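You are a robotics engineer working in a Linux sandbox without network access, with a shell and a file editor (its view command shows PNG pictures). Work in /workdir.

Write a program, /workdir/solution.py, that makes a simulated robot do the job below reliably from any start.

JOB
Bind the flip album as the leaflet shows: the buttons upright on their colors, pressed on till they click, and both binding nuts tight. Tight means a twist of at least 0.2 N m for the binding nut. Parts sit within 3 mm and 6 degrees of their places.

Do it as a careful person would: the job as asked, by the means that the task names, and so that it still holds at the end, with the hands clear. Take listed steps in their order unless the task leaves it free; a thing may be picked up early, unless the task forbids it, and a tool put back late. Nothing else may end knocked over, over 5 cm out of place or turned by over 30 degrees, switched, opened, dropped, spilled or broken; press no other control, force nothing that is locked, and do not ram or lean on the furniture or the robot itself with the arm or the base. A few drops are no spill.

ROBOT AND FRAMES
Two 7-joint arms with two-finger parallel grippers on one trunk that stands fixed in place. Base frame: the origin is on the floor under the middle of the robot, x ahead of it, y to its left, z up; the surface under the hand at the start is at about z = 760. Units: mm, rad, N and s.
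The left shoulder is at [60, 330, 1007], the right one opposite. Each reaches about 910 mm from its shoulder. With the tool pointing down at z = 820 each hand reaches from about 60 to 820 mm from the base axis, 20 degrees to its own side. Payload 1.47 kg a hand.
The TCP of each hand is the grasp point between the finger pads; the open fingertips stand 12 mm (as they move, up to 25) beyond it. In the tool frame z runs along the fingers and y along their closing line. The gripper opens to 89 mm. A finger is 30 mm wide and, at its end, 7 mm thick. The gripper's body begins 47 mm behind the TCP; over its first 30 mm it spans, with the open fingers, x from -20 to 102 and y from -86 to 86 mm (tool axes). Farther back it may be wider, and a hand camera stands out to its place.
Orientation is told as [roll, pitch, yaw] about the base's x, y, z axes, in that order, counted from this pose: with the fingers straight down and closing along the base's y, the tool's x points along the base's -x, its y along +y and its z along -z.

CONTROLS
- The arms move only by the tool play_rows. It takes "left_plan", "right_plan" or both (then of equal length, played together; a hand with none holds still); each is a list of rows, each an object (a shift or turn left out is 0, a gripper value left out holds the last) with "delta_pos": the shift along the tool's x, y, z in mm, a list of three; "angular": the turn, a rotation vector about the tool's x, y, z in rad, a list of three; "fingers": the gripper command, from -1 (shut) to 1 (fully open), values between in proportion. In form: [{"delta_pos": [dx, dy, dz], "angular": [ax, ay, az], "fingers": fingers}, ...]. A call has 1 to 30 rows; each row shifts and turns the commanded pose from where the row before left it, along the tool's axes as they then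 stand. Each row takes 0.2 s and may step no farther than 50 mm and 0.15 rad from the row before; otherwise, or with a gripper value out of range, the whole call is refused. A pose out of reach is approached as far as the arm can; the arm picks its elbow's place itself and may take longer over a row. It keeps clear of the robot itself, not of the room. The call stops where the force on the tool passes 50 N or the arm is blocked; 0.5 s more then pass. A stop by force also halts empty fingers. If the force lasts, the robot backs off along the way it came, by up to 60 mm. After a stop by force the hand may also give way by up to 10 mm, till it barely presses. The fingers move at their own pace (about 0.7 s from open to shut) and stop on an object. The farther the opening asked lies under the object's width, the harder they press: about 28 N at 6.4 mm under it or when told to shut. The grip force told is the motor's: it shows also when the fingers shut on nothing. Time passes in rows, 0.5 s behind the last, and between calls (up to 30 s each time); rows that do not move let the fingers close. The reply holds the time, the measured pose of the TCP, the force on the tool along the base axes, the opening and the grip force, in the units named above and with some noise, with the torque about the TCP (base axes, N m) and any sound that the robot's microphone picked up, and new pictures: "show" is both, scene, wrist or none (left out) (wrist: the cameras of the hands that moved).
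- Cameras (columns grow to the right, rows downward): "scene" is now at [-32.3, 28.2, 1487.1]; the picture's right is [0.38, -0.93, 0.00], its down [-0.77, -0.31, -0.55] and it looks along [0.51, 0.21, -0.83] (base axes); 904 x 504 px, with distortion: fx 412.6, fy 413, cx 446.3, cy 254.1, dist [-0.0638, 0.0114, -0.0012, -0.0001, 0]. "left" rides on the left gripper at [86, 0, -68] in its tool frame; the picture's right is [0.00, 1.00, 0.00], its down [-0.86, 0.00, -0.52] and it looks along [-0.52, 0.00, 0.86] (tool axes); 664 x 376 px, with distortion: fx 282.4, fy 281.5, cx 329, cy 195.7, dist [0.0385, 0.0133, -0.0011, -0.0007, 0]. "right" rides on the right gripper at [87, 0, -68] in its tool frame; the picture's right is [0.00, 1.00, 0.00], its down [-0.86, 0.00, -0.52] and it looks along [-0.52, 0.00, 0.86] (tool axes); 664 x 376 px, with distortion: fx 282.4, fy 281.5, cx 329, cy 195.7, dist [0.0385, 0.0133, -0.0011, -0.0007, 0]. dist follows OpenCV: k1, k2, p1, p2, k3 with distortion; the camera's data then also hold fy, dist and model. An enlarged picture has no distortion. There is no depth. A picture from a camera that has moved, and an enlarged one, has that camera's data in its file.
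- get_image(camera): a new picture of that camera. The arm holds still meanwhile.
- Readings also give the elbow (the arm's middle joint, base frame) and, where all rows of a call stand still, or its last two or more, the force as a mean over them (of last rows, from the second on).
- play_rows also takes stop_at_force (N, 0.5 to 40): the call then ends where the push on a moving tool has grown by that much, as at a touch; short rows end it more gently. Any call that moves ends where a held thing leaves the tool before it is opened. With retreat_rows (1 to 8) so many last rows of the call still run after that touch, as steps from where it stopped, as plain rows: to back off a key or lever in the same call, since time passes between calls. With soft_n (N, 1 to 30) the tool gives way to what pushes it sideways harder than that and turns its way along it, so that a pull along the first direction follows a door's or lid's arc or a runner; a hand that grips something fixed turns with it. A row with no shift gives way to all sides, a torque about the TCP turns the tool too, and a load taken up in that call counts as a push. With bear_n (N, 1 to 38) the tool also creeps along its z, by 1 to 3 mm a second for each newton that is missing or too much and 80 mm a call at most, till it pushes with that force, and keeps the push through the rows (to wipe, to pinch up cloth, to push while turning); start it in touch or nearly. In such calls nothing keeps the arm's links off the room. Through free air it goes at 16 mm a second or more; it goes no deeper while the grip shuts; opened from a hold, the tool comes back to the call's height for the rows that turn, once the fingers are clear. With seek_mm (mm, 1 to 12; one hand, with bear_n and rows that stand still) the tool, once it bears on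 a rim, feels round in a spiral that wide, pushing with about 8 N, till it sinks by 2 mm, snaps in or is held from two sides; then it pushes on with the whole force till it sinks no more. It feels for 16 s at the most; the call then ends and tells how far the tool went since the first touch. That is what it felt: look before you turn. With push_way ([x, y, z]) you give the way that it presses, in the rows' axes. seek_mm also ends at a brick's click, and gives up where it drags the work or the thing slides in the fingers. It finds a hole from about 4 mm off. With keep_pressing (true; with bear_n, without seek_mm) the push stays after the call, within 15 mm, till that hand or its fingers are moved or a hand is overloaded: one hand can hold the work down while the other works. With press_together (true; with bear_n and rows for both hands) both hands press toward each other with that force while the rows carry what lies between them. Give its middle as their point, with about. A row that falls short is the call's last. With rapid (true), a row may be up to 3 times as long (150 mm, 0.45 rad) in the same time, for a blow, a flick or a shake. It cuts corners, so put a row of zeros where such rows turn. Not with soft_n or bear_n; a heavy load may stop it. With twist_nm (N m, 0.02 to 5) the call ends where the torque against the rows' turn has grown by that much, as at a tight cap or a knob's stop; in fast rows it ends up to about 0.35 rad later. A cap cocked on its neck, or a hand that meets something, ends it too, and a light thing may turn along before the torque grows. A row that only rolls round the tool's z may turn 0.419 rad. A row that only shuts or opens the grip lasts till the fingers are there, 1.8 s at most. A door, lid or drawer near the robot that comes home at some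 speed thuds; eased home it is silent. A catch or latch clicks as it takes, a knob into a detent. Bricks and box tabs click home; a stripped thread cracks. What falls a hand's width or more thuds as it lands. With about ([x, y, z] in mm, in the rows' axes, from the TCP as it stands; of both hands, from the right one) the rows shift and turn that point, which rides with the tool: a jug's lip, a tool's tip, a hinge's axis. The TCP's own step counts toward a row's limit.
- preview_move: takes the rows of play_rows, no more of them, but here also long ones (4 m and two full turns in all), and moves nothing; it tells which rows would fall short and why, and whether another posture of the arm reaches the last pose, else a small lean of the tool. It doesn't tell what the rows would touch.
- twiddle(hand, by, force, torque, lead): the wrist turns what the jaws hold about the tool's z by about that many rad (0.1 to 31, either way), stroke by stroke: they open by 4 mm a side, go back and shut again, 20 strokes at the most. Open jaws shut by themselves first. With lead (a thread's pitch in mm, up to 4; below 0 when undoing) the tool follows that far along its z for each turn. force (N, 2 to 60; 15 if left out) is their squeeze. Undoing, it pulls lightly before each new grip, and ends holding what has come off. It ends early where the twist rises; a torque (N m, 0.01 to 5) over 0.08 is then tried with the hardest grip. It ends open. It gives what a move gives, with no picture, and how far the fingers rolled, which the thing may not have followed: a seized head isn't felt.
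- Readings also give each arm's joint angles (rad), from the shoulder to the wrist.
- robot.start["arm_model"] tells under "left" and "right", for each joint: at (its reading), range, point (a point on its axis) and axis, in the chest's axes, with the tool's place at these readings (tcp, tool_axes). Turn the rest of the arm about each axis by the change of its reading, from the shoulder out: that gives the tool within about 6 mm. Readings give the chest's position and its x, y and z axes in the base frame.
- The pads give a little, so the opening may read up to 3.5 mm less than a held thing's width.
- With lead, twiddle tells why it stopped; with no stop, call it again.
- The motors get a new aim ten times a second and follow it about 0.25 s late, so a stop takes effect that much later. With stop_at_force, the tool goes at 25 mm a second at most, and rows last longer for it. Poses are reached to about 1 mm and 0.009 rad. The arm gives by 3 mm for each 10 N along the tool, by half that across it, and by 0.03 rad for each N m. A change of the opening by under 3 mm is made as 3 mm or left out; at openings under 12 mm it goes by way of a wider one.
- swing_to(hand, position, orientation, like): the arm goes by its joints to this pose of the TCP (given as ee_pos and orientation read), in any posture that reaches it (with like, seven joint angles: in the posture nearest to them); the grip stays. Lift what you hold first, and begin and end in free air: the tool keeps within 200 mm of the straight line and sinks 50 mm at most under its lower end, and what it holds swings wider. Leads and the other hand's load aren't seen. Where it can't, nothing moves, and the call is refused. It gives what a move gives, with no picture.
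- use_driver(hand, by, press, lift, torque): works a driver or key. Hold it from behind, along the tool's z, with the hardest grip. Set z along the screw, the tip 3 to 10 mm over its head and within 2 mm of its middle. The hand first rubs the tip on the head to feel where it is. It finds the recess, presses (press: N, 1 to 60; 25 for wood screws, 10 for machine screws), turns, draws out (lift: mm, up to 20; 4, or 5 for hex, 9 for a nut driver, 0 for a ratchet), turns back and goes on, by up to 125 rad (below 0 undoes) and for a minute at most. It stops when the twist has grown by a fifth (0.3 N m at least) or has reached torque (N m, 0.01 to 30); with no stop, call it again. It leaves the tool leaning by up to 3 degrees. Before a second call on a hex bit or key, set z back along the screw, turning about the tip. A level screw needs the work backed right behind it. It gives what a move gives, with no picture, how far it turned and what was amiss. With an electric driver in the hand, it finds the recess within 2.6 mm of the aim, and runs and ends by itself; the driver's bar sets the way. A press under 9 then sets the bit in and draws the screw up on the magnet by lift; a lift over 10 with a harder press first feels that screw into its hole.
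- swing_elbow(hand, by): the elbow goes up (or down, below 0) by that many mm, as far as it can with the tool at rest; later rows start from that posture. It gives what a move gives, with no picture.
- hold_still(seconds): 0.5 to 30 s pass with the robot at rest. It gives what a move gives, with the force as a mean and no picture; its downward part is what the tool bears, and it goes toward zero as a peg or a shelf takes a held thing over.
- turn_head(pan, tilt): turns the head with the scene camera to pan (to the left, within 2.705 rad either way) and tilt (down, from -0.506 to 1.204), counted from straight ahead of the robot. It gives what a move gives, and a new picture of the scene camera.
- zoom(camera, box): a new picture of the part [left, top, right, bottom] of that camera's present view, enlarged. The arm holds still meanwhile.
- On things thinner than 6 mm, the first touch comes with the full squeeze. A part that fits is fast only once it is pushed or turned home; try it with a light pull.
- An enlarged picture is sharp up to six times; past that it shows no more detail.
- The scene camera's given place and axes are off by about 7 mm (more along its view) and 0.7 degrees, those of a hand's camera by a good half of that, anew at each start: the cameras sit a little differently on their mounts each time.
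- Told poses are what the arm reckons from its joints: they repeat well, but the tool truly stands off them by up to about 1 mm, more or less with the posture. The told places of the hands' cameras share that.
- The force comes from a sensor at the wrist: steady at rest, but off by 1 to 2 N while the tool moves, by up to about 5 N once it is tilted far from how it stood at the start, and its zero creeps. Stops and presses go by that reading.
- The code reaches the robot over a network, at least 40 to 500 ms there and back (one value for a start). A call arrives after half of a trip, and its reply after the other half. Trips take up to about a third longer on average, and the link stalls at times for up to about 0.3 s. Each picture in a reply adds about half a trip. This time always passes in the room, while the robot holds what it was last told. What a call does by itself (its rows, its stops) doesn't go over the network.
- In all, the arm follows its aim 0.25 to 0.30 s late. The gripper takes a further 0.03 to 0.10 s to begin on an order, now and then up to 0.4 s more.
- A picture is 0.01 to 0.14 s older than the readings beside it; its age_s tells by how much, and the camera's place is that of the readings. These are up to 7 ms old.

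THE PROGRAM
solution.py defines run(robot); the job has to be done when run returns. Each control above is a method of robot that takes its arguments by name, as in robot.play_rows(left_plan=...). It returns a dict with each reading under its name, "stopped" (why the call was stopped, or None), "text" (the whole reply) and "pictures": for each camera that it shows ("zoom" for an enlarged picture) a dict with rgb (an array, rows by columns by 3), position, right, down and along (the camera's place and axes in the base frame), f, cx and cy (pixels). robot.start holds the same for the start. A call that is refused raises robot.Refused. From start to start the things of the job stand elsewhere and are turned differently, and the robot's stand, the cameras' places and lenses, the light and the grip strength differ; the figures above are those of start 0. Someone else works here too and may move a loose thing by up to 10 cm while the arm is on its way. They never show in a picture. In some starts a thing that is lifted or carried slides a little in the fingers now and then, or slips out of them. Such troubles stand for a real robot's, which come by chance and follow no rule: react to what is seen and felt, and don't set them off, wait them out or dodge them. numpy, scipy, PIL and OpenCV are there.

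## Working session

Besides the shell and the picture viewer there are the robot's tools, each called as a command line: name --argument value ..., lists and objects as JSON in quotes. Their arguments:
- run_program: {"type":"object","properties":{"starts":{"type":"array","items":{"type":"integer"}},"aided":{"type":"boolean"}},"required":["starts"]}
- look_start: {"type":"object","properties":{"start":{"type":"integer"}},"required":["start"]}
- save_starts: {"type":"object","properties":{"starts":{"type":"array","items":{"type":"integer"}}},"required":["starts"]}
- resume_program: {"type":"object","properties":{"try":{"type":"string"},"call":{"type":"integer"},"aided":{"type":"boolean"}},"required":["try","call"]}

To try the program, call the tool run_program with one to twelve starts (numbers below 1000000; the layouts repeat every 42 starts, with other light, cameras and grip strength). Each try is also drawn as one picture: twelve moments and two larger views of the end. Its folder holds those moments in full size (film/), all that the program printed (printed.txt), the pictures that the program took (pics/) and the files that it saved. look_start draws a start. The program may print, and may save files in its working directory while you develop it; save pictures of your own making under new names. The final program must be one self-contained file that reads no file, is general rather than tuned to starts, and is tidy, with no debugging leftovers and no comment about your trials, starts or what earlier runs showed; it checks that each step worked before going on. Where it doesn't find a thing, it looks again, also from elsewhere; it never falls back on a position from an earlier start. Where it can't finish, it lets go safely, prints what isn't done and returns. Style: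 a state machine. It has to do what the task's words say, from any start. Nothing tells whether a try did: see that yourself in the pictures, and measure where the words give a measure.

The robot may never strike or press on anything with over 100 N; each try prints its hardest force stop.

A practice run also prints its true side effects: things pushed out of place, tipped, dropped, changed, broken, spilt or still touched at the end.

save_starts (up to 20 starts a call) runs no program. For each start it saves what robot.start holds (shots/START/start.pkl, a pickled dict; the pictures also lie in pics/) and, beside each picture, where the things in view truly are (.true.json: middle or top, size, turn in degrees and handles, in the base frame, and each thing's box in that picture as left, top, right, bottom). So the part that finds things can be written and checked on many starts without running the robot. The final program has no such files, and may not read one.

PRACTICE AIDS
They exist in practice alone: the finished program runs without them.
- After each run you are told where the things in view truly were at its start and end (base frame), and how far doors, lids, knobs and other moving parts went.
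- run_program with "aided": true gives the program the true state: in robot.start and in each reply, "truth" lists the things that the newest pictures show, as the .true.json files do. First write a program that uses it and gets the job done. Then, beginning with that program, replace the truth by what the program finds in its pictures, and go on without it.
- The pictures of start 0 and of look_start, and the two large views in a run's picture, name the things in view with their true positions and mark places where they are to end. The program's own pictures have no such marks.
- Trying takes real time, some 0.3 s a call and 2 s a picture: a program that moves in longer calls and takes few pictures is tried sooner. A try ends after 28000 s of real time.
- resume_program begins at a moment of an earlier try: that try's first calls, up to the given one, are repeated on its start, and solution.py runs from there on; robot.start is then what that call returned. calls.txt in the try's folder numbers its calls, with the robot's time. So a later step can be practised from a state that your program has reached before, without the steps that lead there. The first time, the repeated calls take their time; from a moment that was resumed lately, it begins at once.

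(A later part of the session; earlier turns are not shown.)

```bash
cd /workdir; cat src/40*
```

```text
# ---------------------------------------------------------------- finding the board and the parts

Sighting = namedtuple('Sighting', 'score part view')
Hint = namedtuple('Hint', 'value kind pose chart')
BOARD_SPREAD = (10, 10, 10, 0.012, 0.012, 0.02)
NEAR = 14.0  # how far round its supposed place a loose part is fitted


def find_board(view):
    """The board's pose in a wide picture, or None."""
    middle = view.slid(view.camera @ level(0, 0, 1), BOARD_Z)
    T, score = locate(view, board_outline, [level(*middle[:3, 3])], 400, np.radians(np.arange(-20, 21)),
                      BOARD_SPREAD, step=5.0)
    return T if score > 0.75 else None


def fit_board(views, board):
    """Fits the board's rim against the dark table. A row of parts can look like an end of the board, so the fit
    begins at several places along it, and the best one counts."""
    def fits(guesses, reaches):
        return [refine(views, lambda _, eye: board_outline(eye), T, BOARD_SPREAD, reaches) for T in guesses]

    tones = [view.tone for view in views]
    for view in views:
        view.tone = toned(np.minimum(view.rgb, 0.25 * np.percentile(view.rgb, 85, axis=(0, 1))), 1.0)
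    rough = fits([board, *(levelled(board) @ level(0, y, 0) for y in (-30, -15, 15, 30))], (25, 20, 14, 10, 6, 4, 2))
    for view, tone in zip(views, tones):
        view.tone = tone
    return max(fits([T for T, _ in rough], (1.5, 1.0)), key=lambda fit: fit[1])[0]


def sighted(view, part, score):
    """A fit counts for less if little of the part is in sight."""
    return Sighting(score * min(1.0, view.shows(view.project(part.body[::7])).mean() / 0.7), part, view)


def measure(view, part, within, yaws, guesses=None):
    """Fits a part within so many mm of its pose and near one of these turns, and also from the other guessed
    poses. By default those are the leans at which it may lie, tried only if it doesn't fit well."""
    kind, T = part.kind, part.pose
    step = max(0.5 if kind.round else 0.8, 1.3 * view.mm_per_pixel(T[:3, 3]))
    fit = locate(view, kind.outline, [T], within, yaws, kind.spread, step)
    if not kind.round and tilt_of(T) < 0.02:
        flat = locate(view, kind.outline, [T], within, yaws, (2, 2, 0.4, 0.003, 0.003, 0.03), step)
        flat = refine([view], lambda _, eye: kind.outline(eye), flat[0], kind.spread, (0.5 * step,))
        fit = flat if flat[1] > fit[1] - 0.02 else fit
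    if guesses is None and fit[1] < kind.least_score + 0.1:
        flat = level(*part.middle + UP * kind.depth / 2, yaw_of(T))
        guesses = [turned(U, part.middle, lean)
                   for lean, U in product(ring(0, 1) + kind.leans, [flat, T] if tilt_of(T) > 0.1 else [flat])]
    if guesses:
        other = locate(view, kind.outline, guesses, within, yaws, kind.spread, step, tries=6)
        fit = other if other[1] > fit[1] + 0.03 else fit
    return sighted(view, Part(kind, fit[0]), fit[1])


def measure_overturned(view, part):
    """Fits a round part that lies on its side or upside down near its place. Less likely, it is propped up."""
    kind, ground, fits = part.kind, part.body[:, 2].min(), []
    for tilt, propped, yaws in product(kind.topples, kind.props, np.split(span(0.1, 2 * np.pi - 0.1, 0.2), 4)):
        lying = pose(turn=(0, tilt - propped, 0)) @ level(0, 0, kind.depth / 2)

        def outline(eye):
            points, tangents = kind.shape(moved(np.linalg.inv(lying), eye))
            return moved(lying, points), tangents @ lying[:3, :3].T

        guess = view.slid(level(*part.middle), ground - moved(lying, kind.body)[:, 2].min())
        T, score = locate(view, outline, [guess], NEAR, yaws, (2, 2, 6, 0.06, 0.06, 0.1),
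                          max(0.5, 1.3 * view.mm_per_pixel(part.middle)), tries=2)
        rests = abs(T[2, 3] - guess[2, 3]) < 18 and tilt_of(T) < 0.3
        T = levelled(T) if tilt_of(T) < kind.vagueness[0] else T
        fits.append(sighted(view, Part(kind, T @ lying), score * rests * (1 - 0.15 * propped)))
    return max(fits, key=lambda fit: evidence(fit, kind.shape))


def evidence(sighting, outline):
    """How much speaks for a fit: the points of its outline that lie on edges, less those that don't."""
    eye = moved(np.linalg.inv(sighting.part.pose), sighting.view.camera[:3, 3])
    return (2 * sighting.score - 1) * len(outline(eye)[0])


def measure_loose(view, part):
    """Fits a loose part near its place; a round one may have any turn, or be overturned."""
    kind = part.kind
    if not kind.round:
        return measure(view, part, NEAR, kind.yaws(0.12))
    if tilt_of(part.pose) > MOST_TOOL_TILT:
        part = Part(kind, raised(view.slid(level(*part.middle), part.body[:, 2].min() + kind.depth / 2), kind.depth / 2))
    upright, overturned = measure(view, part, NEAR, kind.yaws(np.pi)), measure_overturned(view, part)
    if evidence(overturned, kind.shape) > evidence(upright, kind.outline):
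        return overturned._replace(score=overturned.score + kind.faint)
    return upright


def find_fallen(chart, part, known, roll):
    """The likeliest fit, if any, of a sheet or a spacer that has fallen from about this pose and rolled over so far.
    It may lean steeply, or lie high up on the album."""
    kind, view = part.kind, chart.view
    below = level(*part.pose[:2, 3], BOARD_Z + 20, np.arctan2(-part.pose[0, 1], part.pose[1, 1]))

    def possible(T):
        body = moved(T, kind.body[::23])
        return (-10 < np.percentile(body[:, 2] - chart.relief.heights(body), 2) < 15
                and not any(same_place(Part(kind, T), other) for other in known)
                and (not roll or chart.likeness(BARE_CARD, moved(T, block(0, 0, 22, 50, 0)[::23])) > 0.8))

    planes = [pose(view.slid(below, BOARD_Z + z)[:3, 3], lean) @ level(0, 0, 0, yaw_of(below)) @ pose(turn=(0, roll, 0))
              for slope, count in ((0, 1), (0.2, 6), (0.4, 12), (0.6, 18), (0.8, 12)) for lean in ring(slope, count)
              for z in np.arange(4 - 80 * slope, 66 + 50 * slope, 15)]
    fits = []
    for T in islice(filter(possible, candidates(view, kind.outline, planes, 80, span(-kind.spin, kind.spin, 0.07), 2.5, 2)), 16):
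        T, _ = polished(view, kind.outline, T, (6, 6, 12, 0.15, 0.15, 0.06), 2.5)
        T, score = polished(view, kind.outline, T, kind.spread, 0.8)
        fits.append(sighted(view, Part(kind, T), score * possible(T)))
    return sorted((fit for fit in fits if fit.score >= kind.least_score - 0.08), key=lambda fit: -fit.score)[:1]


def measure_load(hand):
    """The pose of the part in a hand, which may have slid or turned between the fingers; None if it doesn't show."""
    part, tool = hand.carried, hand.pose
    kind, pads = part.kind, moved(tool, (0, 0, fingertip(hand.opening) - 3))
    slips = [shifted(turned(part.pose, pads, angle * tool[:3, 1]), sink * tool[:3, 2])
             for sink, angle in product((-1.5, 0, 1.5, 3, 4.5), kind.swings)]
    view = hand.view_past if isinstance(kind, Sheet) else hand.view
    score, seen, _ = measure(view(part.body, 8), part, 7, kind.yaws(np.pi if kind.round else 0.05), slips)
    T = seen.pose
    if len(kind.holes):
        views = [view(moved(T, [hole]), 8) for hole in kind.holes]
        T, score = refine(views, lambda _, eye: kind.outline(eye), T, (1, 1, 1, 0.01, 0.004, 0.01), (1.2, 0.8, 0.5, 0.3))
    return T if score >= kind.least_score - 0.15 else None


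def find_mark(hand, outline, T, within, depth=0.01):
    """Where a mark of the album shows in a close picture: within so many mm of T, and about depth off its plane."""
    view = hand.view(moved(T, outline(np.zeros(3))[0]), within)
    found, score = locate(view, outline, [T], within, (0.0,), (2, 2, depth, 0.001, 0.001, 0.001), step=0.3, tries=6)
    if score < 0.6:
        raise Setback('the album does not show clearly')
    return found[:3, 3]


def find_album(hand, bench, within):
    """The album's pose, from its marks."""
    album, marks = bench.album, bench.marks()
    if bench.seat().kind in BUTTONS:
        found = [find_mark(hand, field_outline, marks[0], min(within, 10), 0.5)]
    else:
        found = [find_mark(hand, tip_outline, mark, within) for mark in marks]
    places = moved(np.linalg.inv(album), [mark[:3, 3] for mark in marks])
    if len(found) == 2:
        eye, across = (hand.pose @ hand.mount)[:3, 3], found[1] - found[0]
        found = eye + (found - eye) * 2 * POST_Y / np.linalg.norm(across)
        album = level(0, 0, 0, np.arctan2(-across[0], across[1]))
    album = shifted(album, (found - moved(album, places)).mean(0))
    if abs(album[2, 3] - ALBUM_Z) > 4:
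        raise Setback('the album does not sit in its jig')
    return album


def find_clutter(view, bench, part):
    """Points on what lies round a part on the dark table, beside or behind the board."""
    frame, half, eye = level(*part.pose[:2, 3], CLUTTER_Z), 45, view.camera[:3, 3]
    flat, shown = view.flattened(frame, (half, half), 1.0)
    places = moved(frame, np.dstack([*np.indices(shown.shape) - half, np.zeros(shown.shape)]))
    rays = places[:, :, None] + (eye - places)[:, :, None] * span(-10, 20, 2)[:, None] / (eye[2] - CLUTTER_Z)
    bare = shown & (bench.relief(plus=[part]).room(rays, 2) > 0)
    bare &= moved(np.linalg.inv(bench.board), places)[..., 0] > -BOARD_HALF[0]
    lit = bare & (flat.mean(2) > 0.27 * np.percentile(view.rgb.mean(2), 92))
    return places[cv2.morphologyEx(lit.astype(np.uint8), cv2.MORPH_OPEN, np.ones((3, 3))) > 0]


def settled(sighting, ground, slack):
    """The part slid along the line of sight till it rests on something, if that is within the view's vagueness
    and so many mm more, or as much more as it takes to get out of the ground."""
    _, part, view = sighting
    tilt, height = part.kind.vagueness
    T = levelled(part.pose) if tilt_of(part.pose) < tilt else part.pose
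    shifts = sorted(span(-height - slack, height + slack + max(0, BOARD_Z - part.body[:, 2].min()), 0.25), key=abs)
    for U in (view.slid(T, T[2, 3] + shift) for shift in shifts):
        body = moved(U, part.kind.body[::7])
        if abs(ground.room(body + (body.mean(0) - body) * (0.1, 0.1, 0))) <= 0.15:  # its rim may overlap what is beside it
            return Part(part.kind, U)
    return Part(part.kind, T)


class Chart:
    """What one view shows of a stretch of the workplace, seen from above in the plane of the parts' tops."""
    STEP = 1.25

    def __init__(self, view, relief, middle, half):
        self.view, self.relief = view, relief
        self.frame = relief.board @ level(*middle)
        self.eye = moved(np.linalg.inv(self.frame), view.camera[:3, 3])
        flat, self.shown = view.flattened(self.frame, half, self.STEP)
        self.field = edge_field(flat, self.shown)
        bare, shown = view.flattened(relief.board, np.array(BOARD_HALF) - 5, 4.0)
        self.wood = np.median(bare[shown] if shown.any() else flat.reshape(-1, 3), axis=0) + 4
        self.colour, self.light = self.coloured(flat)
        cells = np.moveaxis(np.indices(self.shown.shape), 0, -1) - np.array(self.shown.shape) // 2
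        self.places = moved(self.frame, np.dstack([cells * self.STEP, np.zeros(self.shown.shape)]))
        self.open = self.shown & (middle[0] + cells[..., 0] * self.STEP < relief.wall)

    def coloured(self, rgb):
        share = (rgb + 4.0) / self.wood
        return share[..., :2] / share.mean(-1, keepdims=True), share.mean(-1)

    @staticmethod
    def alike(shades, colour, light):
        return np.exp(-(unlike(shades, colour) / 0.13) ** 2) * (light > 0.12)

    def likeness(self, shades, points):
        """The share of these points that show in one of these colours."""
        uv = np.clip(self.view.project(points), 0, self.view.size - 1).astype(int)
        return self.alike(shades, *self.coloured(self.view.rgb[uv[:, 1], uv[:, 0]])).mean()

    def cover(self, part):
        """Leaves what this part hides out of the search for colours."""
        hull = cv2.convexHull(self.view.project(part.body[::7]).astype(np.int32))
        mask = cv2.fillConvexPoly(np.zeros_like(self.view.hidden), hull, 1)
        self.open &= cv2.remap(mask, self.view.project(self.places).astype(np.float32), None, cv2.INTER_NEAREST) == 0

    def matches(self, outline, yaws, count, gap, bonus=0.0):
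        score, yaw = match(self.field, self.STEP, outline, yaws, self.eye)
        return [(value, self.frame @ level(x, y, 0, yaw[cell]))
                for value, x, y, cell in peaks((score + bonus) * self.open, self.STEP, gap, count) if value > 0.25]

    def sheet_hints(self):
        for value, T in self.matches(lambda _: box(0, 0, 0, 29, 60), HALF_ROUND, 5, 40):
            bands = [self.view.flattened(T @ level(s * POST_X, 0, 0), (6, 30), 2.0)[0] for s in (-1, 1)]
            colours = [self.coloured(np.median(band, axis=(0, 1)))[0] for band in bands]
            for kind in {min([BACK_COVER, *SHEETS], key=lambda kind: unlike(kind.shades, colour)) for colour in colours}:
                yield Hint(value - min(unlike(kind.shades, colour) for colour in colours), kind, T, self)

    def hints(self, kind):
        if kind is SPACER:
            for value, T in self.matches(SPACER.outline, HALF_ROUND, 8, 12):
                strip = self.view.flattened(T, (3, 50), 2.0)[0]
                if self.coloured(np.percentile(strip, 75, axis=(0, 1)))[1] < 0.6:
                    yield Hint(value, kind, T, self)
            return
        alike = self.alike(kind.shades, self.colour, self.light) * self.open
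        disc = cv2.getStructuringElement(cv2.MORPH_ELLIPSE, (2 * round(kind.radius / self.STEP) + 1,) * 2)
        share = cv2.filter2D(alike.astype(np.float32), -1, disc / disc.sum())
        rim = lambda eye: drum(eye, kind.radius, 0, -min(kind.depth, 9))
        for value, T in self.matches(rim, (0.0,), 4, 22, 0.6 * share):
            if value > 0.6:
                yield Hint(value, kind, T, self)

    def fitted(self, kind, T):
        """Fits a part whose top shows at T; it is taken to lie on what the line of sight meets first."""
        for z in np.arange(ALBUM_Z + POST_HEIGHT, TABLE_Z, -1.0):
            top = self.view.slid(T, z + kind.depth)
            if np.median(self.relief.heights(moved(top, ring(4, 6)))) >= z:
                break
        if kind.round:
            upright = measure(self.view, Part(kind, top), 7, kind.yaws(np.pi))
            return self.overturned(Part(kind, top)) if upright.score < kind.least_score else upright
        flips = np.arange(0, kind.period, np.pi)
        return measure(self.view, Part(kind, top), 4, np.add.outer(flips, kind.yaws(0.05)).ravel())

    def overturned(self, part):
        """Fits an overturned part. From afar much else looks like that, so its colour has to agree, and it is never sure."""
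        score, part, view = measure_overturned(self.view, part)
        alike = self.likeness(part.kind.shades, part.body[::5]) > 0.4
        return Sighting(min(score + part.kind.faint, part.kind.least_score) * alike, part, view)


def same_place(a, b):
    """Whether two parts lie so that they can only be one and the same thing."""
    aligned = a.kind.round or np.abs(np.diag(a.pose.T @ b.pose)[:3]).min() > 0.95
    return (aligned and a.kind.round == b.kind.round and isinstance(a.kind, Sheet) == isinstance(b.kind, Sheet)
            and np.linalg.norm(a.middle[:2] - b.middle[:2]) < (14 if a.kind.round else 10)
            and abs(a.middle[2] - b.middle[2]) < 20)


def confirmed(hints, wanted, known, slack):
    """Follows up the hints, best first, till the wanted parts are found for sure. Known parts are passed by."""
    fits, kept = [], []
    for hint in sorted(hints, key=lambda hint: -hint.value):
        kind = hint.kind
        sure = [s for s in kept if s.part.kind is kind and s.score >= kind.least_score + 0.1]
        tried = [other for other, _ in fits if other.kind is kind]
        if len(sure) >= wanted[kind] or len(tried) >= wanted[kind] + 5 or any(apart(hint.pose, o.pose) < 8 for o in tried):
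            continue
        fits.append((hint, hint.chart.fitted(kind, hint.pose)))
        kept = []
        for _, sighting in sorted(fits, key=lambda fit: fit[0].kind.least_score - fit[1].score - 0.4 * fit[0].value):
            part, others = sighting.part, [s.part for s in kept]
            if (sighting.score >= part.kind.least_score - slack and sum(o.kind is part.kind for o in others) < wanted[part.kind]
                    and not any(same_place(part, other) for other in others + known)):
                kept.append(sighting)
    return kept


def sightings(charts, wanted, known, slack=0.0):
    """The wanted parts (so many of each kind) that the charts show, apart from the known ones. With slack,
    doubtful fits count as well."""
    hints = [hint for chart in charts if set(wanted) & set(SHEETS) for hint in chart.sheet_hints()]
    hints += [hint for chart in charts if SPACER in wanted for hint in chart.hints(SPACER)]
    found = confirmed(hints, wanted, known, slack)
    parts = known + [sighting.part for sighting in found]
    covers = [part.pose for part in parts if part.kind is SHEETS[-1]]  # a part that lies on one is to be found
    for chart, part in product(charts, parts):
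        if not any(apart(part.pose, cover) < 25 and part.pose[2, 3] <= cover[2, 3] for cover in covers):
            chart.cover(part)
    return found + confirmed([hint for chart, kind in product(charts, wanted) if kind.round
                              for hint in chart.hints(kind)], wanted, known, slack)
```

```bash
cd /workdir; cat src/50*
```

```text
# ---------------------------------------------------------------- the robot

def fingertip(opening):
    """How far the fingertips stand beyond the TCP."""
    return np.sqrt(55 ** 2 - (opening / 2 - 9) ** 2) - 30.04


def finger_command(opening):
    return float(np.clip(2 * opening / FULL_OPENING - 1, -1, 1))


def finger_outline(opening):
    """The fingers' edges that the hand camera sees, in the tool frame."""
    z, edges = fingertip(opening) - 0.18 * ((opening - 20) / 69) ** 2, []
    for s in (-1, 1):
        y = s * (opening / 2 + 0.06)
        edges += [line((14.6, y + s * 2.5, z - 0.33), (14.6, y + s * 6, z - 0.33), 0.5),
                  line((16, y + s * 6.85, z - 3), (16, y + s * 6.85, z - 13), 0.7),
                  line((-11, y, z - 0.53), (11, y, z - 0.53), 1.0),
                  line((-14.86, y, z - 6), (-14.86, y, z - 32), 1.0),
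                  line((7.66, y + s * 13.87, z - 5.19), (7.66, y + s * 13.87, z - 14.19), 0.7),
                  line((7.66, y + s * 8, z - 3.19), (7.66, y + s * 10.5, z - 3.19), 0.4)]
    return joined(*edges)


@lru_cache(None)
def gripper_body(width, opening):
    """Points on the gripper's underside, in the tool frame, as it goes from opening to width."""
    z, inner, outer = fingertip(width), width / 2, opening / 2
    side = np.vstack([
        lattice(span(-15.5, 15.5, 2.5), span(inner + 0.5, outer + 6.8, 2.5), [z]),
        lattice([-15.5, 15.5], [inner + 0.5, outer + 6.8], span(z - 4, z - 40, 4)),
        lattice([-15.5, 15.5], span(inner + 0.5, outer + 20, 5), span(z - 44, -47, 5)),
        lattice(span(-8, 8, 4), [outer + 10.5, outer + 14], [z - 5]),
        *(lattice(span(-15, 15, 5), span(outer + near, outer + far, 5), [z - rise])
          for near, far, rise in ((0, 20, 41), (20, 32, 50), (32, 53, 60)))])
    return np.vstack([side, side * (1, -1, 1), lattice(span(-28, 28, 6), span(-54, 54, 6), [-47]),
                      lattice(span(30, 104, 6), span(-30, 30, 6), [-55]),
                      lattice([-50, 50, 104], [-50, 50], [-100]), lattice([-60], span(-45, 45, 10), span(-100, -320, 12))])


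def tool_at(place, yaw, lean=(0, 0, 0)):
    return pose(place, lean) @ level(0, 0, 0, yaw) @ DOWN


def heading(tool):
    return yaw_of(tool @ DOWN)


def tool_tilt(tools):
    return np.arccos(np.clip(-tools[..., 2, 2], -1, 1))


def screwing(tool, axis, by, step):
    """The tool's poses as it turns a nut down an upright post through this point."""
    return [raised(turned(tool, axis, -turn * UP), -turn * THREAD_PITCH / (2 * np.pi)) for turn in span(0, by, step)[1:]]


class Link:
    """The robot's controls; keeps the latest readings and the sounds heard."""

    def __init__(self, robot):
        self.robot, self.now = robot, dict(robot.start)
        self.lenses = dict(robot.start['pictures'])
        self.heard = ''

    def call(self, control, **arguments):
        try:
            reply = getattr(self.robot, control)(**arguments)
        except self.robot.Refused as refusal:
            raise Setback(f'{control} was refused: {refusal}') from refusal
        self.now.update(reply)
        self.heard += str(reply.get('heard') or '')
        return reply

    def zoom(self, camera, camera_pose, points):
        """An enlarged picture of the part of a camera's view that holds these points."""
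        lens = self.lenses[camera]
        size = np.array(lens['rgb'].shape[1::-1])
        d = moved(np.linalg.inv(camera_pose), points)
        ray = np.clip(d[:, :2] / np.maximum(d[:, 2:], 1.0), -1.5, 1.5)
        uv = ray * (1 + lens['dist'][0] * (ray * ray).sum(1, keepdims=True)) * lens['f'] + (lens['cx'], lens['cy'])
        extent = size * np.clip((np.ptp(uv, axis=0) / size).max(), 1 / 6, 1)
        corner = np.clip((uv.min(0) + uv.max(0) - extent) / 2, 0, size - extent)
        return self.call('zoom', camera=camera, box=[int(v) for v in (*corner, *(corner + extent))])['pictures']['zoom']


Load = namedtuple('Load', 'kind pose width')  # a held part, with its pose in the tool frame


class Hand:
    """One arm with its gripper and camera."""

    def __init__(self, link, name):
        self.link, self.name = link, name
        self.side = 1 if name == 'left' else -1
        self.shoulder = SHOULDER * (1, self.side, 1)
        self.mount = pose(CAMERA_PLACE, (0, -CAMERA_TILT, 0)) @ level(0, 0, 0, np.pi / 2)
        self.calibrated = False
        self.aim = self.pose    # where the tool should stand, given what it was last told
        self.load = self.lost = None
        self.unreached = []     # poses that the arm has fallen short of; those near them are taken to be out of reach

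    def reading(self, name):
        return self.link.now[f'{self.name}_{name}']

    @property
    def pose(self):
        return pose(self.reading('ee_pos'), Rotation.from_euler('xyz', self.reading('orientation')).as_rotvec()) @ DOWN

    @property
    def opening(self):
        return self.reading('gripper_width')

    @property
    def force(self):
        return np.array(self.reading('ft_force'))

    @property
    def push(self):
        return self.force[2]

    @property
    def twist(self):
        return self.reading('torque')[2]

    @property
    def wound(self):
        """Whether the shoulder or the forearm has turned round toward the end of its range."""
        return np.abs(self.reading('joint angles'))[[0, 4]].max() > 2

    @property
    def carried(self):
        return Part(self.load.kind, self.pose @ self.load.pose)

    def body(self, opening=None):
        """Points on the gripper, as it goes to that opening, and on its load, in the tool frame."""
        points = gripper_body(*sorted((round(self.opening), round(opening or self.opening))))
        return np.vstack([points, moved(self.load.pose, self.load.kind.body[::5])]) if self.load else points

    def fingertips(self):
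        """Points on the ends of the fingers."""
        points = self.body()
        return moved(self.pose, points[points[:, 2] > points[:, 2].max() - 1])

    def bearing(self, tool):
        wrist = moved(tool, (0, 0, -WRIST_LENGTH)) - self.shoulder
        return np.arctan2(wrist[1], wrist[0])

    def roll(self, tool):
        """Where the last joint stands in its range at this pose, counted like the yaw."""
        return wrapped(heading(tool) + np.pi - self.bearing(tool))

    def present_roll(self):
        joint = self.side * self.reading('joint angles')[6]
        return joint + wrapped(self.roll(self.pose) - joint)

    def reaches(self, tool):
        wrist = moved(tool, (0, 0, -WRIST_LENGTH))
        arm = (wrist - self.shoulder) @ tool[:3, :3]
        return (np.hypot(np.hypot(*arm[:2]) - SHOULDER_OFFSET, arm[2]) <= ARM_LENGTH and np.linalg.norm(arm) >= FOLDED_LENGTH
                and wrist[0] >= TRUNK_X and abs(self.roll(tool)) <= MAX_ROLL
                and not any(apart(tool, T) < 80 and np.sum(tool[:3, :3] * T[:3, :3]) > 2.8 for T in self.unreached))

    def at_ease(self, tool):
        """Whether the wrist stays well within its range; it allows a steep lean only toward the side."""
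        roll = abs(self.roll(tool))
        return roll < 2.1 and (roll > 1.45 or tool_tilt(tool) < MOST_TOOL_TILT)

    def rest_pose(self):
        place = PARK * (1, self.side, 1)
        return tool_at(place, np.clip(self.present_roll(), -2, 2) - np.pi + self.bearing(tool_at(place, 0)))

    def way(self, goal, step):
        """Poses on the straight way to goal; the hand turns the way round that its last joint allows."""
        start = self.aim
        turn, sweep = wrapped(heading(goal) - heading(start)), wrapped(self.bearing(goal) - self.bearing(start))
        if abs(turn - sweep) > 0.3:
            turn = self.roll(goal) - self.present_roll() + sweep
        shift, lean = goal[:3, 3] - start[:3, 3], lean_of(start @ DOWN)
        tip = lean_of(goal @ DOWN) - lean
        n = int(max(np.linalg.norm(shift) / step, (abs(turn) + np.linalg.norm(tip)) / 0.14)) + 1
        return [tool_at(start[:3, 3] + t * shift, heading(start) + t * turn, lean + t * tip)
                for t in np.arange(1, n + 1) / n]

    def play(self, poses, opening=None, **limit):
        """Moves through the poses, or up to a limit of the force; returns whether it met that."""
        rows, last = [], self.aim
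        for goal in poses:
            jump = goal[:3, 3] - last[:3, 3]
            for share in np.linspace(1, 0, int(np.linalg.norm(jump) / 45) + 2)[1:]:
                reached = shifted(goal, -share * jump)
                step, last = np.linalg.inv(last) @ reached, reached
                rows.append({'delta_pos': step[:3, 3].tolist(), 'angular': turn_of(step).tolist()})
        if opening is not None:
            rows[0]['fingers'] = finger_command(opening)
        for first in range(0, len(rows), 30):
            stopped = self.link.call('play_rows', **{f'{self.name}_plan': rows[first:first + 30]}, **limit)['stopped']
            self.aim = self.pose
            if self.load and not self.holds(self.load.width):
                self.lost, self.load = self.carried, None
                raise Setback(f'the {self.lost.kind.name} slipped out of the fingers')
            if stopped and limit and 'force' in stopped:
                return True
            if stopped:
                raise Setback(stopped)
        miss = np.linalg.inv(last) @ self.pose
        if np.linalg.norm(miss[:3, 3]) > 15:
            self.unreached += [] if self.wound else [last]
            raise Setback(f'the {self.name} arm fell short')
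        if np.linalg.norm(miss[:3, 3]) < 2.5 and np.linalg.norm(turn_of(miss)) < 0.02:
            self.aim = last @ pose(0.4 * miss[:3, 3], 0.3 * turn_of(miss))
        return False

    def go(self, goal, step=25.0, **limit):
        return self.play(self.way(goal, step), **limit)

    def travel(self, goal, relief, opening=None):
        """Goes over everything in the way, and ends at goal or as far over it as keeps it clear."""
        if self.reading('joint angles')[1] < LOW_ELBOW and not self.wound:
            self.link.call('swing_elbow', hand=self.name, by=200)
        body = self.body(opening)
        poses = [shifted(T, -relief.board[:3, 0] * relief.overreach(moved(T, body)))
                 for T in (self.aim, *self.way(goal, 25.0))]
        lifts = [max(0, CLEARANCE - relief.room(points, 8), LOWEST_TRAVEL - points[:, 2].min())
                 for points in (moved(T, body) for T in poses)]
        lifts = np.array(lifts) + [T[2, 3] for T in poses]
        ridge = np.minimum(np.maximum.accumulate(lifts), np.maximum.accumulate(lifts[::-1])[::-1])
        heights = [*maximum_filter1d(ridge, 3), ridge[-1]]  # it is up a step early, and stays up a step longer
        self.play([raised(T, z - T[2, 3]) for T, z in zip([*poses, poses[-1]], heights)], opening)

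    def straighten(self):
        """Swings to the place of rest from near by, into the posture from which the arm reaches out best."""
        rest = self.rest_pose()
        if np.linalg.norm(self.pose[:3, 3] - rest[:3, 3]) > 150:
            raise Setback(f'the {self.name} arm does not get to its place of rest')
        with suppress(Setback):
            self.link.call('swing_to', hand=self.name, position=rest[:3, 3].tolist(), orientation=[0, 0, float(heading(rest))],
                           like=[*POSTURE, float(self.side * self.roll(rest))])
        self.aim = self.pose

    def approach(self, goal, up, heights, touch=TOUCH):
        """Comes down along up toward goal, righting itself at each of these heights, till it touches
        something. Returns the height at which it ends."""
        free = self.push
        for height in heights:
            ahead = (self.pose[:3, 3] - goal[:3, 3]) @ up - height
            touched = self.go(shifted(goal, height * up), np.clip(ahead / 8, 0.7, 5.0), stop_at_force=touch)
            if touched or self.push - free > touch / 2:
                break
        return (self.pose[:3, 3] - goal[:3, 3]) @ up

    def coax(self, free):
        """Presses lightly on what the load has caught on, and gives way to the side to which that pushes it,
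        till the force is back at free. Returns how far it has given way."""
        start = goal = raised(self.aim, GIVE * (self.push - free[2] - TOUCH - 1))
        for _ in range(5):
            self.go(goal, 1.0)
            force = self.force - free
            if force[2] < 1:
                break
            goal = shifted(goal, force * (1, 1, 0) * 0.6 / max(0.6, np.hypot(*force[:2])))
        return goal[:3, 3] - start[:3, 3]

    def ease(self, free=0.0):
        """Backs off till the push is no longer much over free."""
        for _ in range(3):
            if self.push - free > TOUCH:
                self.go(raised(self.aim, GIVE * (self.push - free - 1)))

    def grip(self, opening):
        self.link.call('play_rows', **{f'{self.name}_plan': [{'fingers': finger_command(opening)}]})

    def twiddle(self, by):
        """Turns a nut down stroke by stroke, by so many rad or till it meets its seat."""
        self.link.call('twiddle', hand=self.name, by=by, torque=0.08, lead=THREAD_PITCH)
        self.aim = self.pose

    def wrench(self, axis, width):
        """Turns a nut with the hardest grip, a little at a time, till it resists enough or turns out to run
        free. Returns the greatest twist felt."""
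        free, twists = self.twist, [0.0]
        self.grip(0)
        for tool in screwing(self.aim, axis, 1.5, 0.08) if self.holds(width) else ():
            self.play([tool])
            twists.append(self.twist - free)
            if twists[-1] > NUT_TWIST or (len(twists) > 4 and max(twists) < 0.05):
                break
        return max(twists)

    def holds(self, width):
        return width - 4 < self.opening < width + 4

    def release(self):
        """Lets go of the load, and returns it as it lies."""
        part, width = self.carried, self.load.width
        self.load = None
        self.grip(width + RELEASE)
        return part

    def sighting_poses(self, tools, points, room):
        """Those of the tool's poses at which the camera sees these points with so much room past the hand."""
        body = cKDTree(self.body())
        for tool in tools:
            ahead = moved(np.linalg.inv(tool @ self.mount), points)
            rays = moved(self.mount, np.linspace(0.3 * ahead, ahead, 40))
            if np.all(np.abs(ahead[:, :2]) < np.multiply((1.0, 0.55), ahead[:, 2:])) and body.query(rays)[0].min() > room:
                yield tool

    def view(self, points, margin):
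        """An enlarged picture of these points, with a margin round them."""
        corners = np.vstack([points + side for side in ring(margin, 8)])
        picture = self.link.zoom(self.name, self.pose @ self.mount, corners)
        return View(picture, self.pose @ self.mount)

    def view_past(self, points, margin):
        """The same of things beyond the fingers: what those hide is left out."""
        view, y, z = self.view(points, margin), self.opening / 2, fingertip(self.opening)
        finger = np.vstack([lattice([-15.5, 16.5], [y, y + 7.5], [z, z - 50]), lattice([-8, 8], [y + 15], [z - 3, z - 50])])
        for side in (-1, 1):
            view.hide(moved(self.pose, finger * (1, side, 1)))
        return view

    def calibrate(self):
        """Finds how the camera truly sits on the hand from the look of the fingers."""
        views = []
        for opening in (FULL_OPENING, 50, 20):
            self.grip(opening)
            outline = finger_outline(self.opening)
            views.append(self.view(moved(self.pose, outline[0]), 12))
            views[-1].outline, views[-1].camera = outline, self.mount
        fits = [refine(views, lambda view, _: view.outline, pose(guess), (4, 4, 4, 0.005, 0.005, 0.005),
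                       (8, 7, 6, 4, 2.5, 1.5, 0.8, 0.5)) for guess in product((-6, 0, 6), repeat=3)]
        seen, score = max(fits, key=lambda fit: fit[1])
        if score < 0.6:
            raise Setback(f'the {self.name} camera does not show its fingers clearly')
        self.mount, self.calibrated = np.linalg.inv(seen) @ self.mount, True
```

```bash
cd /workdir; cat src/60*
```

```text
# ---------------------------------------------------------------- planning

Grasp = namedtuple('Grasp', 'hand tool width gap')    # the tool's pose is in the part's frame
Plan = namedtuple('Plan', 'part grasp goal way')      # the way is 'bind', 'relay' or 'drag'
APPROACHES = ((12, 3, 0.0), (6, 1, 1.5))              # the opening over the width, the room round it, a penalty
BUMP = 2.5                                            # the height over which a dragged part slides with ease


@lru_cache(None)
def grips(kind):
    """All ways to hold a kind of part: the tool's poses in the part's frame, the widths and the penalties."""
    ways = []
    for hold in kind.holds:
        for turn, pitch, depth, offset in product(hold.headings, hold.pitches, hold.depths, hold.offsets):
            on_pad = np.clip(offset, -12, 12)
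            tool = pose((offset - on_pad, 0, 0), (0, pitch, 0)) @ level(on_pad, 0, depth - fingertip(hold.width))
            tool = level(*hold.centre, turn) @ DOWN @ tool
            if hold.centre[2] > 0:  # on a sheet's relief the fingertips stay over the sheet
                tool = raised(tool, max(0, 0.5 - moved(tool, gripper_body(hold.width, hold.width))[:, 2].min()))
            cost = hold.cost + 1.5 * abs(pitch - hold.pitches[0]) + 0.3 * (hold.depths[0] - depth) + abs(offset) / 16
            ways.append((tool, hold.width, cost))
    return [np.array(column) for column in zip(*ways)]


def laid_down(kind, grasp):
    """The most upright pose in which a part can be set down with this grasp, counted from the ground."""
    pitch = np.arctan2(grasp.tool[2, 0], -grasp.tool[2, 2])
    tilt = max(0.0, abs(pitch) - MOST_LEAN)
    if tilt > kind.rights_itself:
        tilt = np.ceil(tilt / (np.pi / 2)) * np.pi / 2
    T = pose(turn=-np.sign(pitch) * tilt * grasp.tool[:3, 1])
    return shifted(T, -np.array([*at_rest(kind, T)[:2, 3], moved(T, kind.body)[:, 2].min()]))


def at_rest(kind, T):
    """The pose of a part that is let go at T."""
    body = moved(T, kind.body)
    return turned(T, body[body[:, 2].argmin()], -lean_of(T)) if tilt_of(T) < kind.rights_itself else T


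def drop(kind, grasp):
    """How far over the ground the part may be when it is set down with this grasp; the gripper gets there first."""
    body = gripper_body(grasp.width, grasp.width + RELEASE)
    return max(MOST_DROP, 0.1 - moved(laid_down(kind, grasp) @ grasp.tool, body)[:, 2].min())


class Planner:
    """Finds ways to move one part. The first of the hands is preferred; so are closing lines other than
    the shunned ones, and fingers that keep away from what stands behind the board."""

    def __init__(self, bench, hands, shunned, part, ignoring=()):
        self.bench, self.hands, self.shunned, self.part = bench, hands, shunned, part
        self.relief = bench.relief(without=[part, *ignoring])

    def room(self, grasp, T, gap, margin):
        """How far the gripper stays over everything when it holds the part at T."""
        tool = T @ grasp.tool
        if not (grasp.hand.reaches(tool) and grasp.hand.reaches(raised(tool, 60))):
            return -np.inf
        return self.relief.room(moved(tool, gripper_body(grasp.width, grasp.width + gap)), margin)

    def grasps(self, T, makeshift, most_pitch=np.inf):
        """The proper or the makeshift grasps by which the part can be picked up at T, best first."""
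        tools, widths, costs = grips(self.part.kind)
        placed = T @ tools
        usable = np.flatnonzero(((costs >= MAKESHIFT) == makeshift) & (tool_tilt(tools) <= most_pitch + 0.001)
                                & (tool_tilt(placed) <= MOST_TOOL_TILT))
        costs = costs + 2.5 * tool_tilt(placed) + sum(1.5 * (np.abs(placed[:, :3, 1] @ line) > 0.9) for line in self.shunned)
        fingers = np.linalg.inv(self.bench.board)[0] @ placed
        behind = fingers[:, 3] + 15 * np.abs(fingers[:, 0]) + (widths / 2 + 20) * np.abs(fingers[:, 1]) - BOARD_HALF[0] - 20
        costs += (0.03 + 0.15 * len(self.shunned)) * np.maximum(0, behind)
        totals = costs[usable, None, None] + np.array([0, 0.5])[:, None] + [cost for _, _, cost in APPROACHES]
        for k, hand, approach in zip(*np.unravel_index(np.argsort(totals, axis=None, kind='stable'), totals.shape)):
            gap, margin, _ = APPROACHES[approach]
            grasp = Grasp(self.hands[hand], tools[usable[k]], widths[usable[k]], gap)
            if self.room(grasp, T, gap, margin) >= 0.2:
                yield grasp

    def fits(self, grasp, seat):
        """Whether the part, held like that, can be brought to this pose in the album."""
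        kind = self.part.kind
        return self.room(grasp, seat, 1, kind.seat_margin) >= -kind.seat_drop

    def direct(self, T, makeshift=False):
        """A plan that takes the part from T straight into the album."""
        kind = self.part.kind
        seats = [self.bench.seat().pose @ level(0, 0, 0, turn) for turn in kind.seat_turns]
        for grasp in self.grasps(T, makeshift, kind.seat_tilt):
            best_roll = MAX_ROLL if kind is NUT else grasp.hand.roll(T @ grasp.tool) / 2
            for seat in sorted(seats, key=lambda seat: abs(grasp.hand.roll(seat @ grasp.tool) - best_roll)):
                if self.fits(grasp, seat):
                    return Plan(self.part, grasp, seat, 'bind')
        return None

    def free_spots(self, perched):
        """Level poses with room for the part, on the bare board or perched on the spacers' rails: the roomy ones
        first, and of those the ones near the album. Failing those, a sheet may go onto a riser. Spots that have
        been tried come last."""
        kind, board = self.part.kind, self.bench.board
        body, spots = kind.body[::23] + kind.depth * UP, []
        tops = [(riser.kind, raised(np.linalg.inv(board) @ riser.pose, -riser.kind.depth)) for riser in self.bench.risers]
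        places = [*lattice(span(-90, 90, 10), span(-360, 360, 15), [0]),
                  *(top[:3, 3] for other, top in tops if kind in SHEETS and other in SHEETS)]
        if perched:
            places = [moved(top, (0, side * RAIL_Y, 0)) for other, top in tops if other is SPACER for side in (-1, 1)]
        for x, y, z in places:
            for turn in ALL_ROUND[::2]:
                spot = level(x, y, z, turn)
                if np.all(np.abs(moved(spot, body)[:, :2]) < np.array(BOARD_HALF) - 20):
                    margins = [m for m in (8, 20, 30) if self.relief.room(moved(board @ spot, body), m) > -0.5]
                    if margins:
                        tries = sum(apart(board @ spot, T) < 25 for T in self.bench.set_down)
                        spots.append((np.hypot(x, y) - 6 * margins[-1] + 100 * z + 400 * tries, board @ spot))
                    elif kind.round:
                        break
        return [spot for _, spot in sorted(spots, key=lambda spot: spot[0])]

    def leads_on(self, T):
        """Whether the part can be bound from T or, if it is overturned there, be turned on with room to spare."""
        T = at_rest(self.part.kind, T)
        if tilt_of(T) > MOST_TOOL_TILT:
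            return any(grasp.gap == APPROACHES[0][0] for grasp in self.grasps(T, False))
        return self.direct(T) or self.part.kind.depth < 4 and self.direct(T, True)

    def relay(self, grasps, onward=True, far_from=()):
        """A plan that sets the part down on a free spot far from these parts; with onward, on one from where
        the job goes on."""
        kind, held, verdicts = self.part.kind, self.part not in self.bench.loose, {}
        drops = sorted(((drop(kind, grasp), grasp) for grasp in islice(grasps, 400)), key=lambda pair: pair[0])
        drops = [pair for pair in drops[:12] if pair[0] <= (RIGHTING_DROP if kind.round or held else MOST_DROP)]
        if not drops:
            return None
        perched = onward and kind is WASHER and tilt_of(laid_down(kind, drops[0][1])) > 3  # for the fingers to get under it
        spots = [T for T in self.free_spots(perched) if all(apart(T, part.pose) > 150 for part in far_from)]
        for height, grasp in drops:
            for T in spots @ laid_down(kind, grasp) if spots else ():
                room = self.room(grasp, T, RELEASE, 4) if grasp.hand.at_ease(T @ grasp.tool) else -np.inf
                key = T.round(1).tobytes()
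                if room >= -height:
                    if onward and key not in verdicts and len(verdicts) < 40:
                        verdicts[key] = self.leads_on(T)
                    if not onward or verdicts.get(key):
                        return Plan(self.part, grasp, raised(T, max(0, -room)), 'relay')
        return None

    def drag_goals(self):
        """Poses to which the part can be dragged along ways not yet tried from here: first on bare spots with
        nothing in the way, and then wherever it gets over low things, the lower the sooner."""
        kind, T, goals = self.part.kind, self.part.pose, []
        tried = [way for start, way in self.bench.dragged if apart(start, T) < 12]
        directions = [direction for direction in ring(1, 16) if all(direction @ way < 0.8 for way in tried)]
        lying = T if tilt_of(T) > (MOST_TOOL_TILT if kind.round else np.pi / 2) else levelled(T)
        lying = raised(lying, BOARD_Z - moved(lying, kind.body)[:, 2].min())
        for distance, direction in product(span(15, 125, 10), directions):
            bumps = -self.relief.room(self.part.body[::5] + span(4, distance, 4)[:, None, None] * direction)
            bare, propped = shifted(lying, distance * direction), shifted(T, distance * direction + bumps[-1] * UP)
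            on_board = np.all(np.abs(np.linalg.inv(self.bench.board) @ propped)[:2, 3] < np.array(BOARD_HALF) - 20)
            if bumps.max() < BUMP and abs(self.relief.room(moved(bare, kind.body[::5]))) < 0.5:
                goals.append((-1, bare))
            elif bumps.max() < 5 * BUMP and on_board:
                goals.append((max(0, bumps.max()) // BUMP, propped))
        return [goal for _, goal in sorted(goals, key=lambda goal: goal[0])]

    def drag(self):
        """A plan that drags the part, with the fingertips on its top, to where it can be picked up."""
        T, tips = self.part.pose, gripper_body(TIP_OPENING, TIP_OPENING)
        surface = Relief(self.bench.board, np.inf, self.part.body)
        tools = [tool_at(self.part.middle + aside, turn)
                 for aside, turn in product(ring(0, 1) + ring(6, 8) + ring(12, 8), ALL_ROUND)]
        tools = [raised(tool, -surface.room(moved(tool, tips))) for tool in tools]
        tools = [tool for tool in tools if self.relief.room(moved(tool, tips), 1) > 1]
        for goal in self.drag_goals() if tools else ():
            shifts = np.linspace(0, (goal - T)[:3, 3] * (1, 1, 0), 30)
            grasps = (self.grasps(goal, makeshift) for makeshift in {False, self.part.kind.depth < 4})
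            if self.direct(goal) or any(self.relay(some, onward=False) for some in grasps):
                for hand, tool in product(self.hands, tools):
                    if (hand.reaches(tool) and hand.reaches(shifted(tool, shifts[-1] + 60 * UP))
                            and self.relief.room(moved(tool, tips) + shifts[:, None], 1).min() > 1):
                        return Plan(self.part, Grasp(hand, np.linalg.inv(T) @ tool, TIP_OPENING, 0), goal, 'drag')
        return None


def viewpoints(hand, relief, target, first_heading, distance):
    """Poses from which a hand's camera has a clear view of a point, best first."""
    outward = np.cross((0, 0, 1), hand.shoulder - target)
    for tilt, turn in product((0, 0.2, 0.4, 0.6), sorted(wrapped(ALL_ROUND), key=abs)):
        tool = tool_at(target, first_heading + turn, tilt * outward / np.linalg.norm(outward)) @ level(-20, 0, -distance)
        sight = np.linspace(target, (tool @ hand.mount)[:3, 3], 80)[6:]
        if (hand.reaches(tool) and relief.room(sight, 3) > 0
                and relief.room(moved(tool, gripper_body(LOOKING_OPENING, LOOKING_OPENING)), 8) >= CLEARANCE):
            yield tool
```

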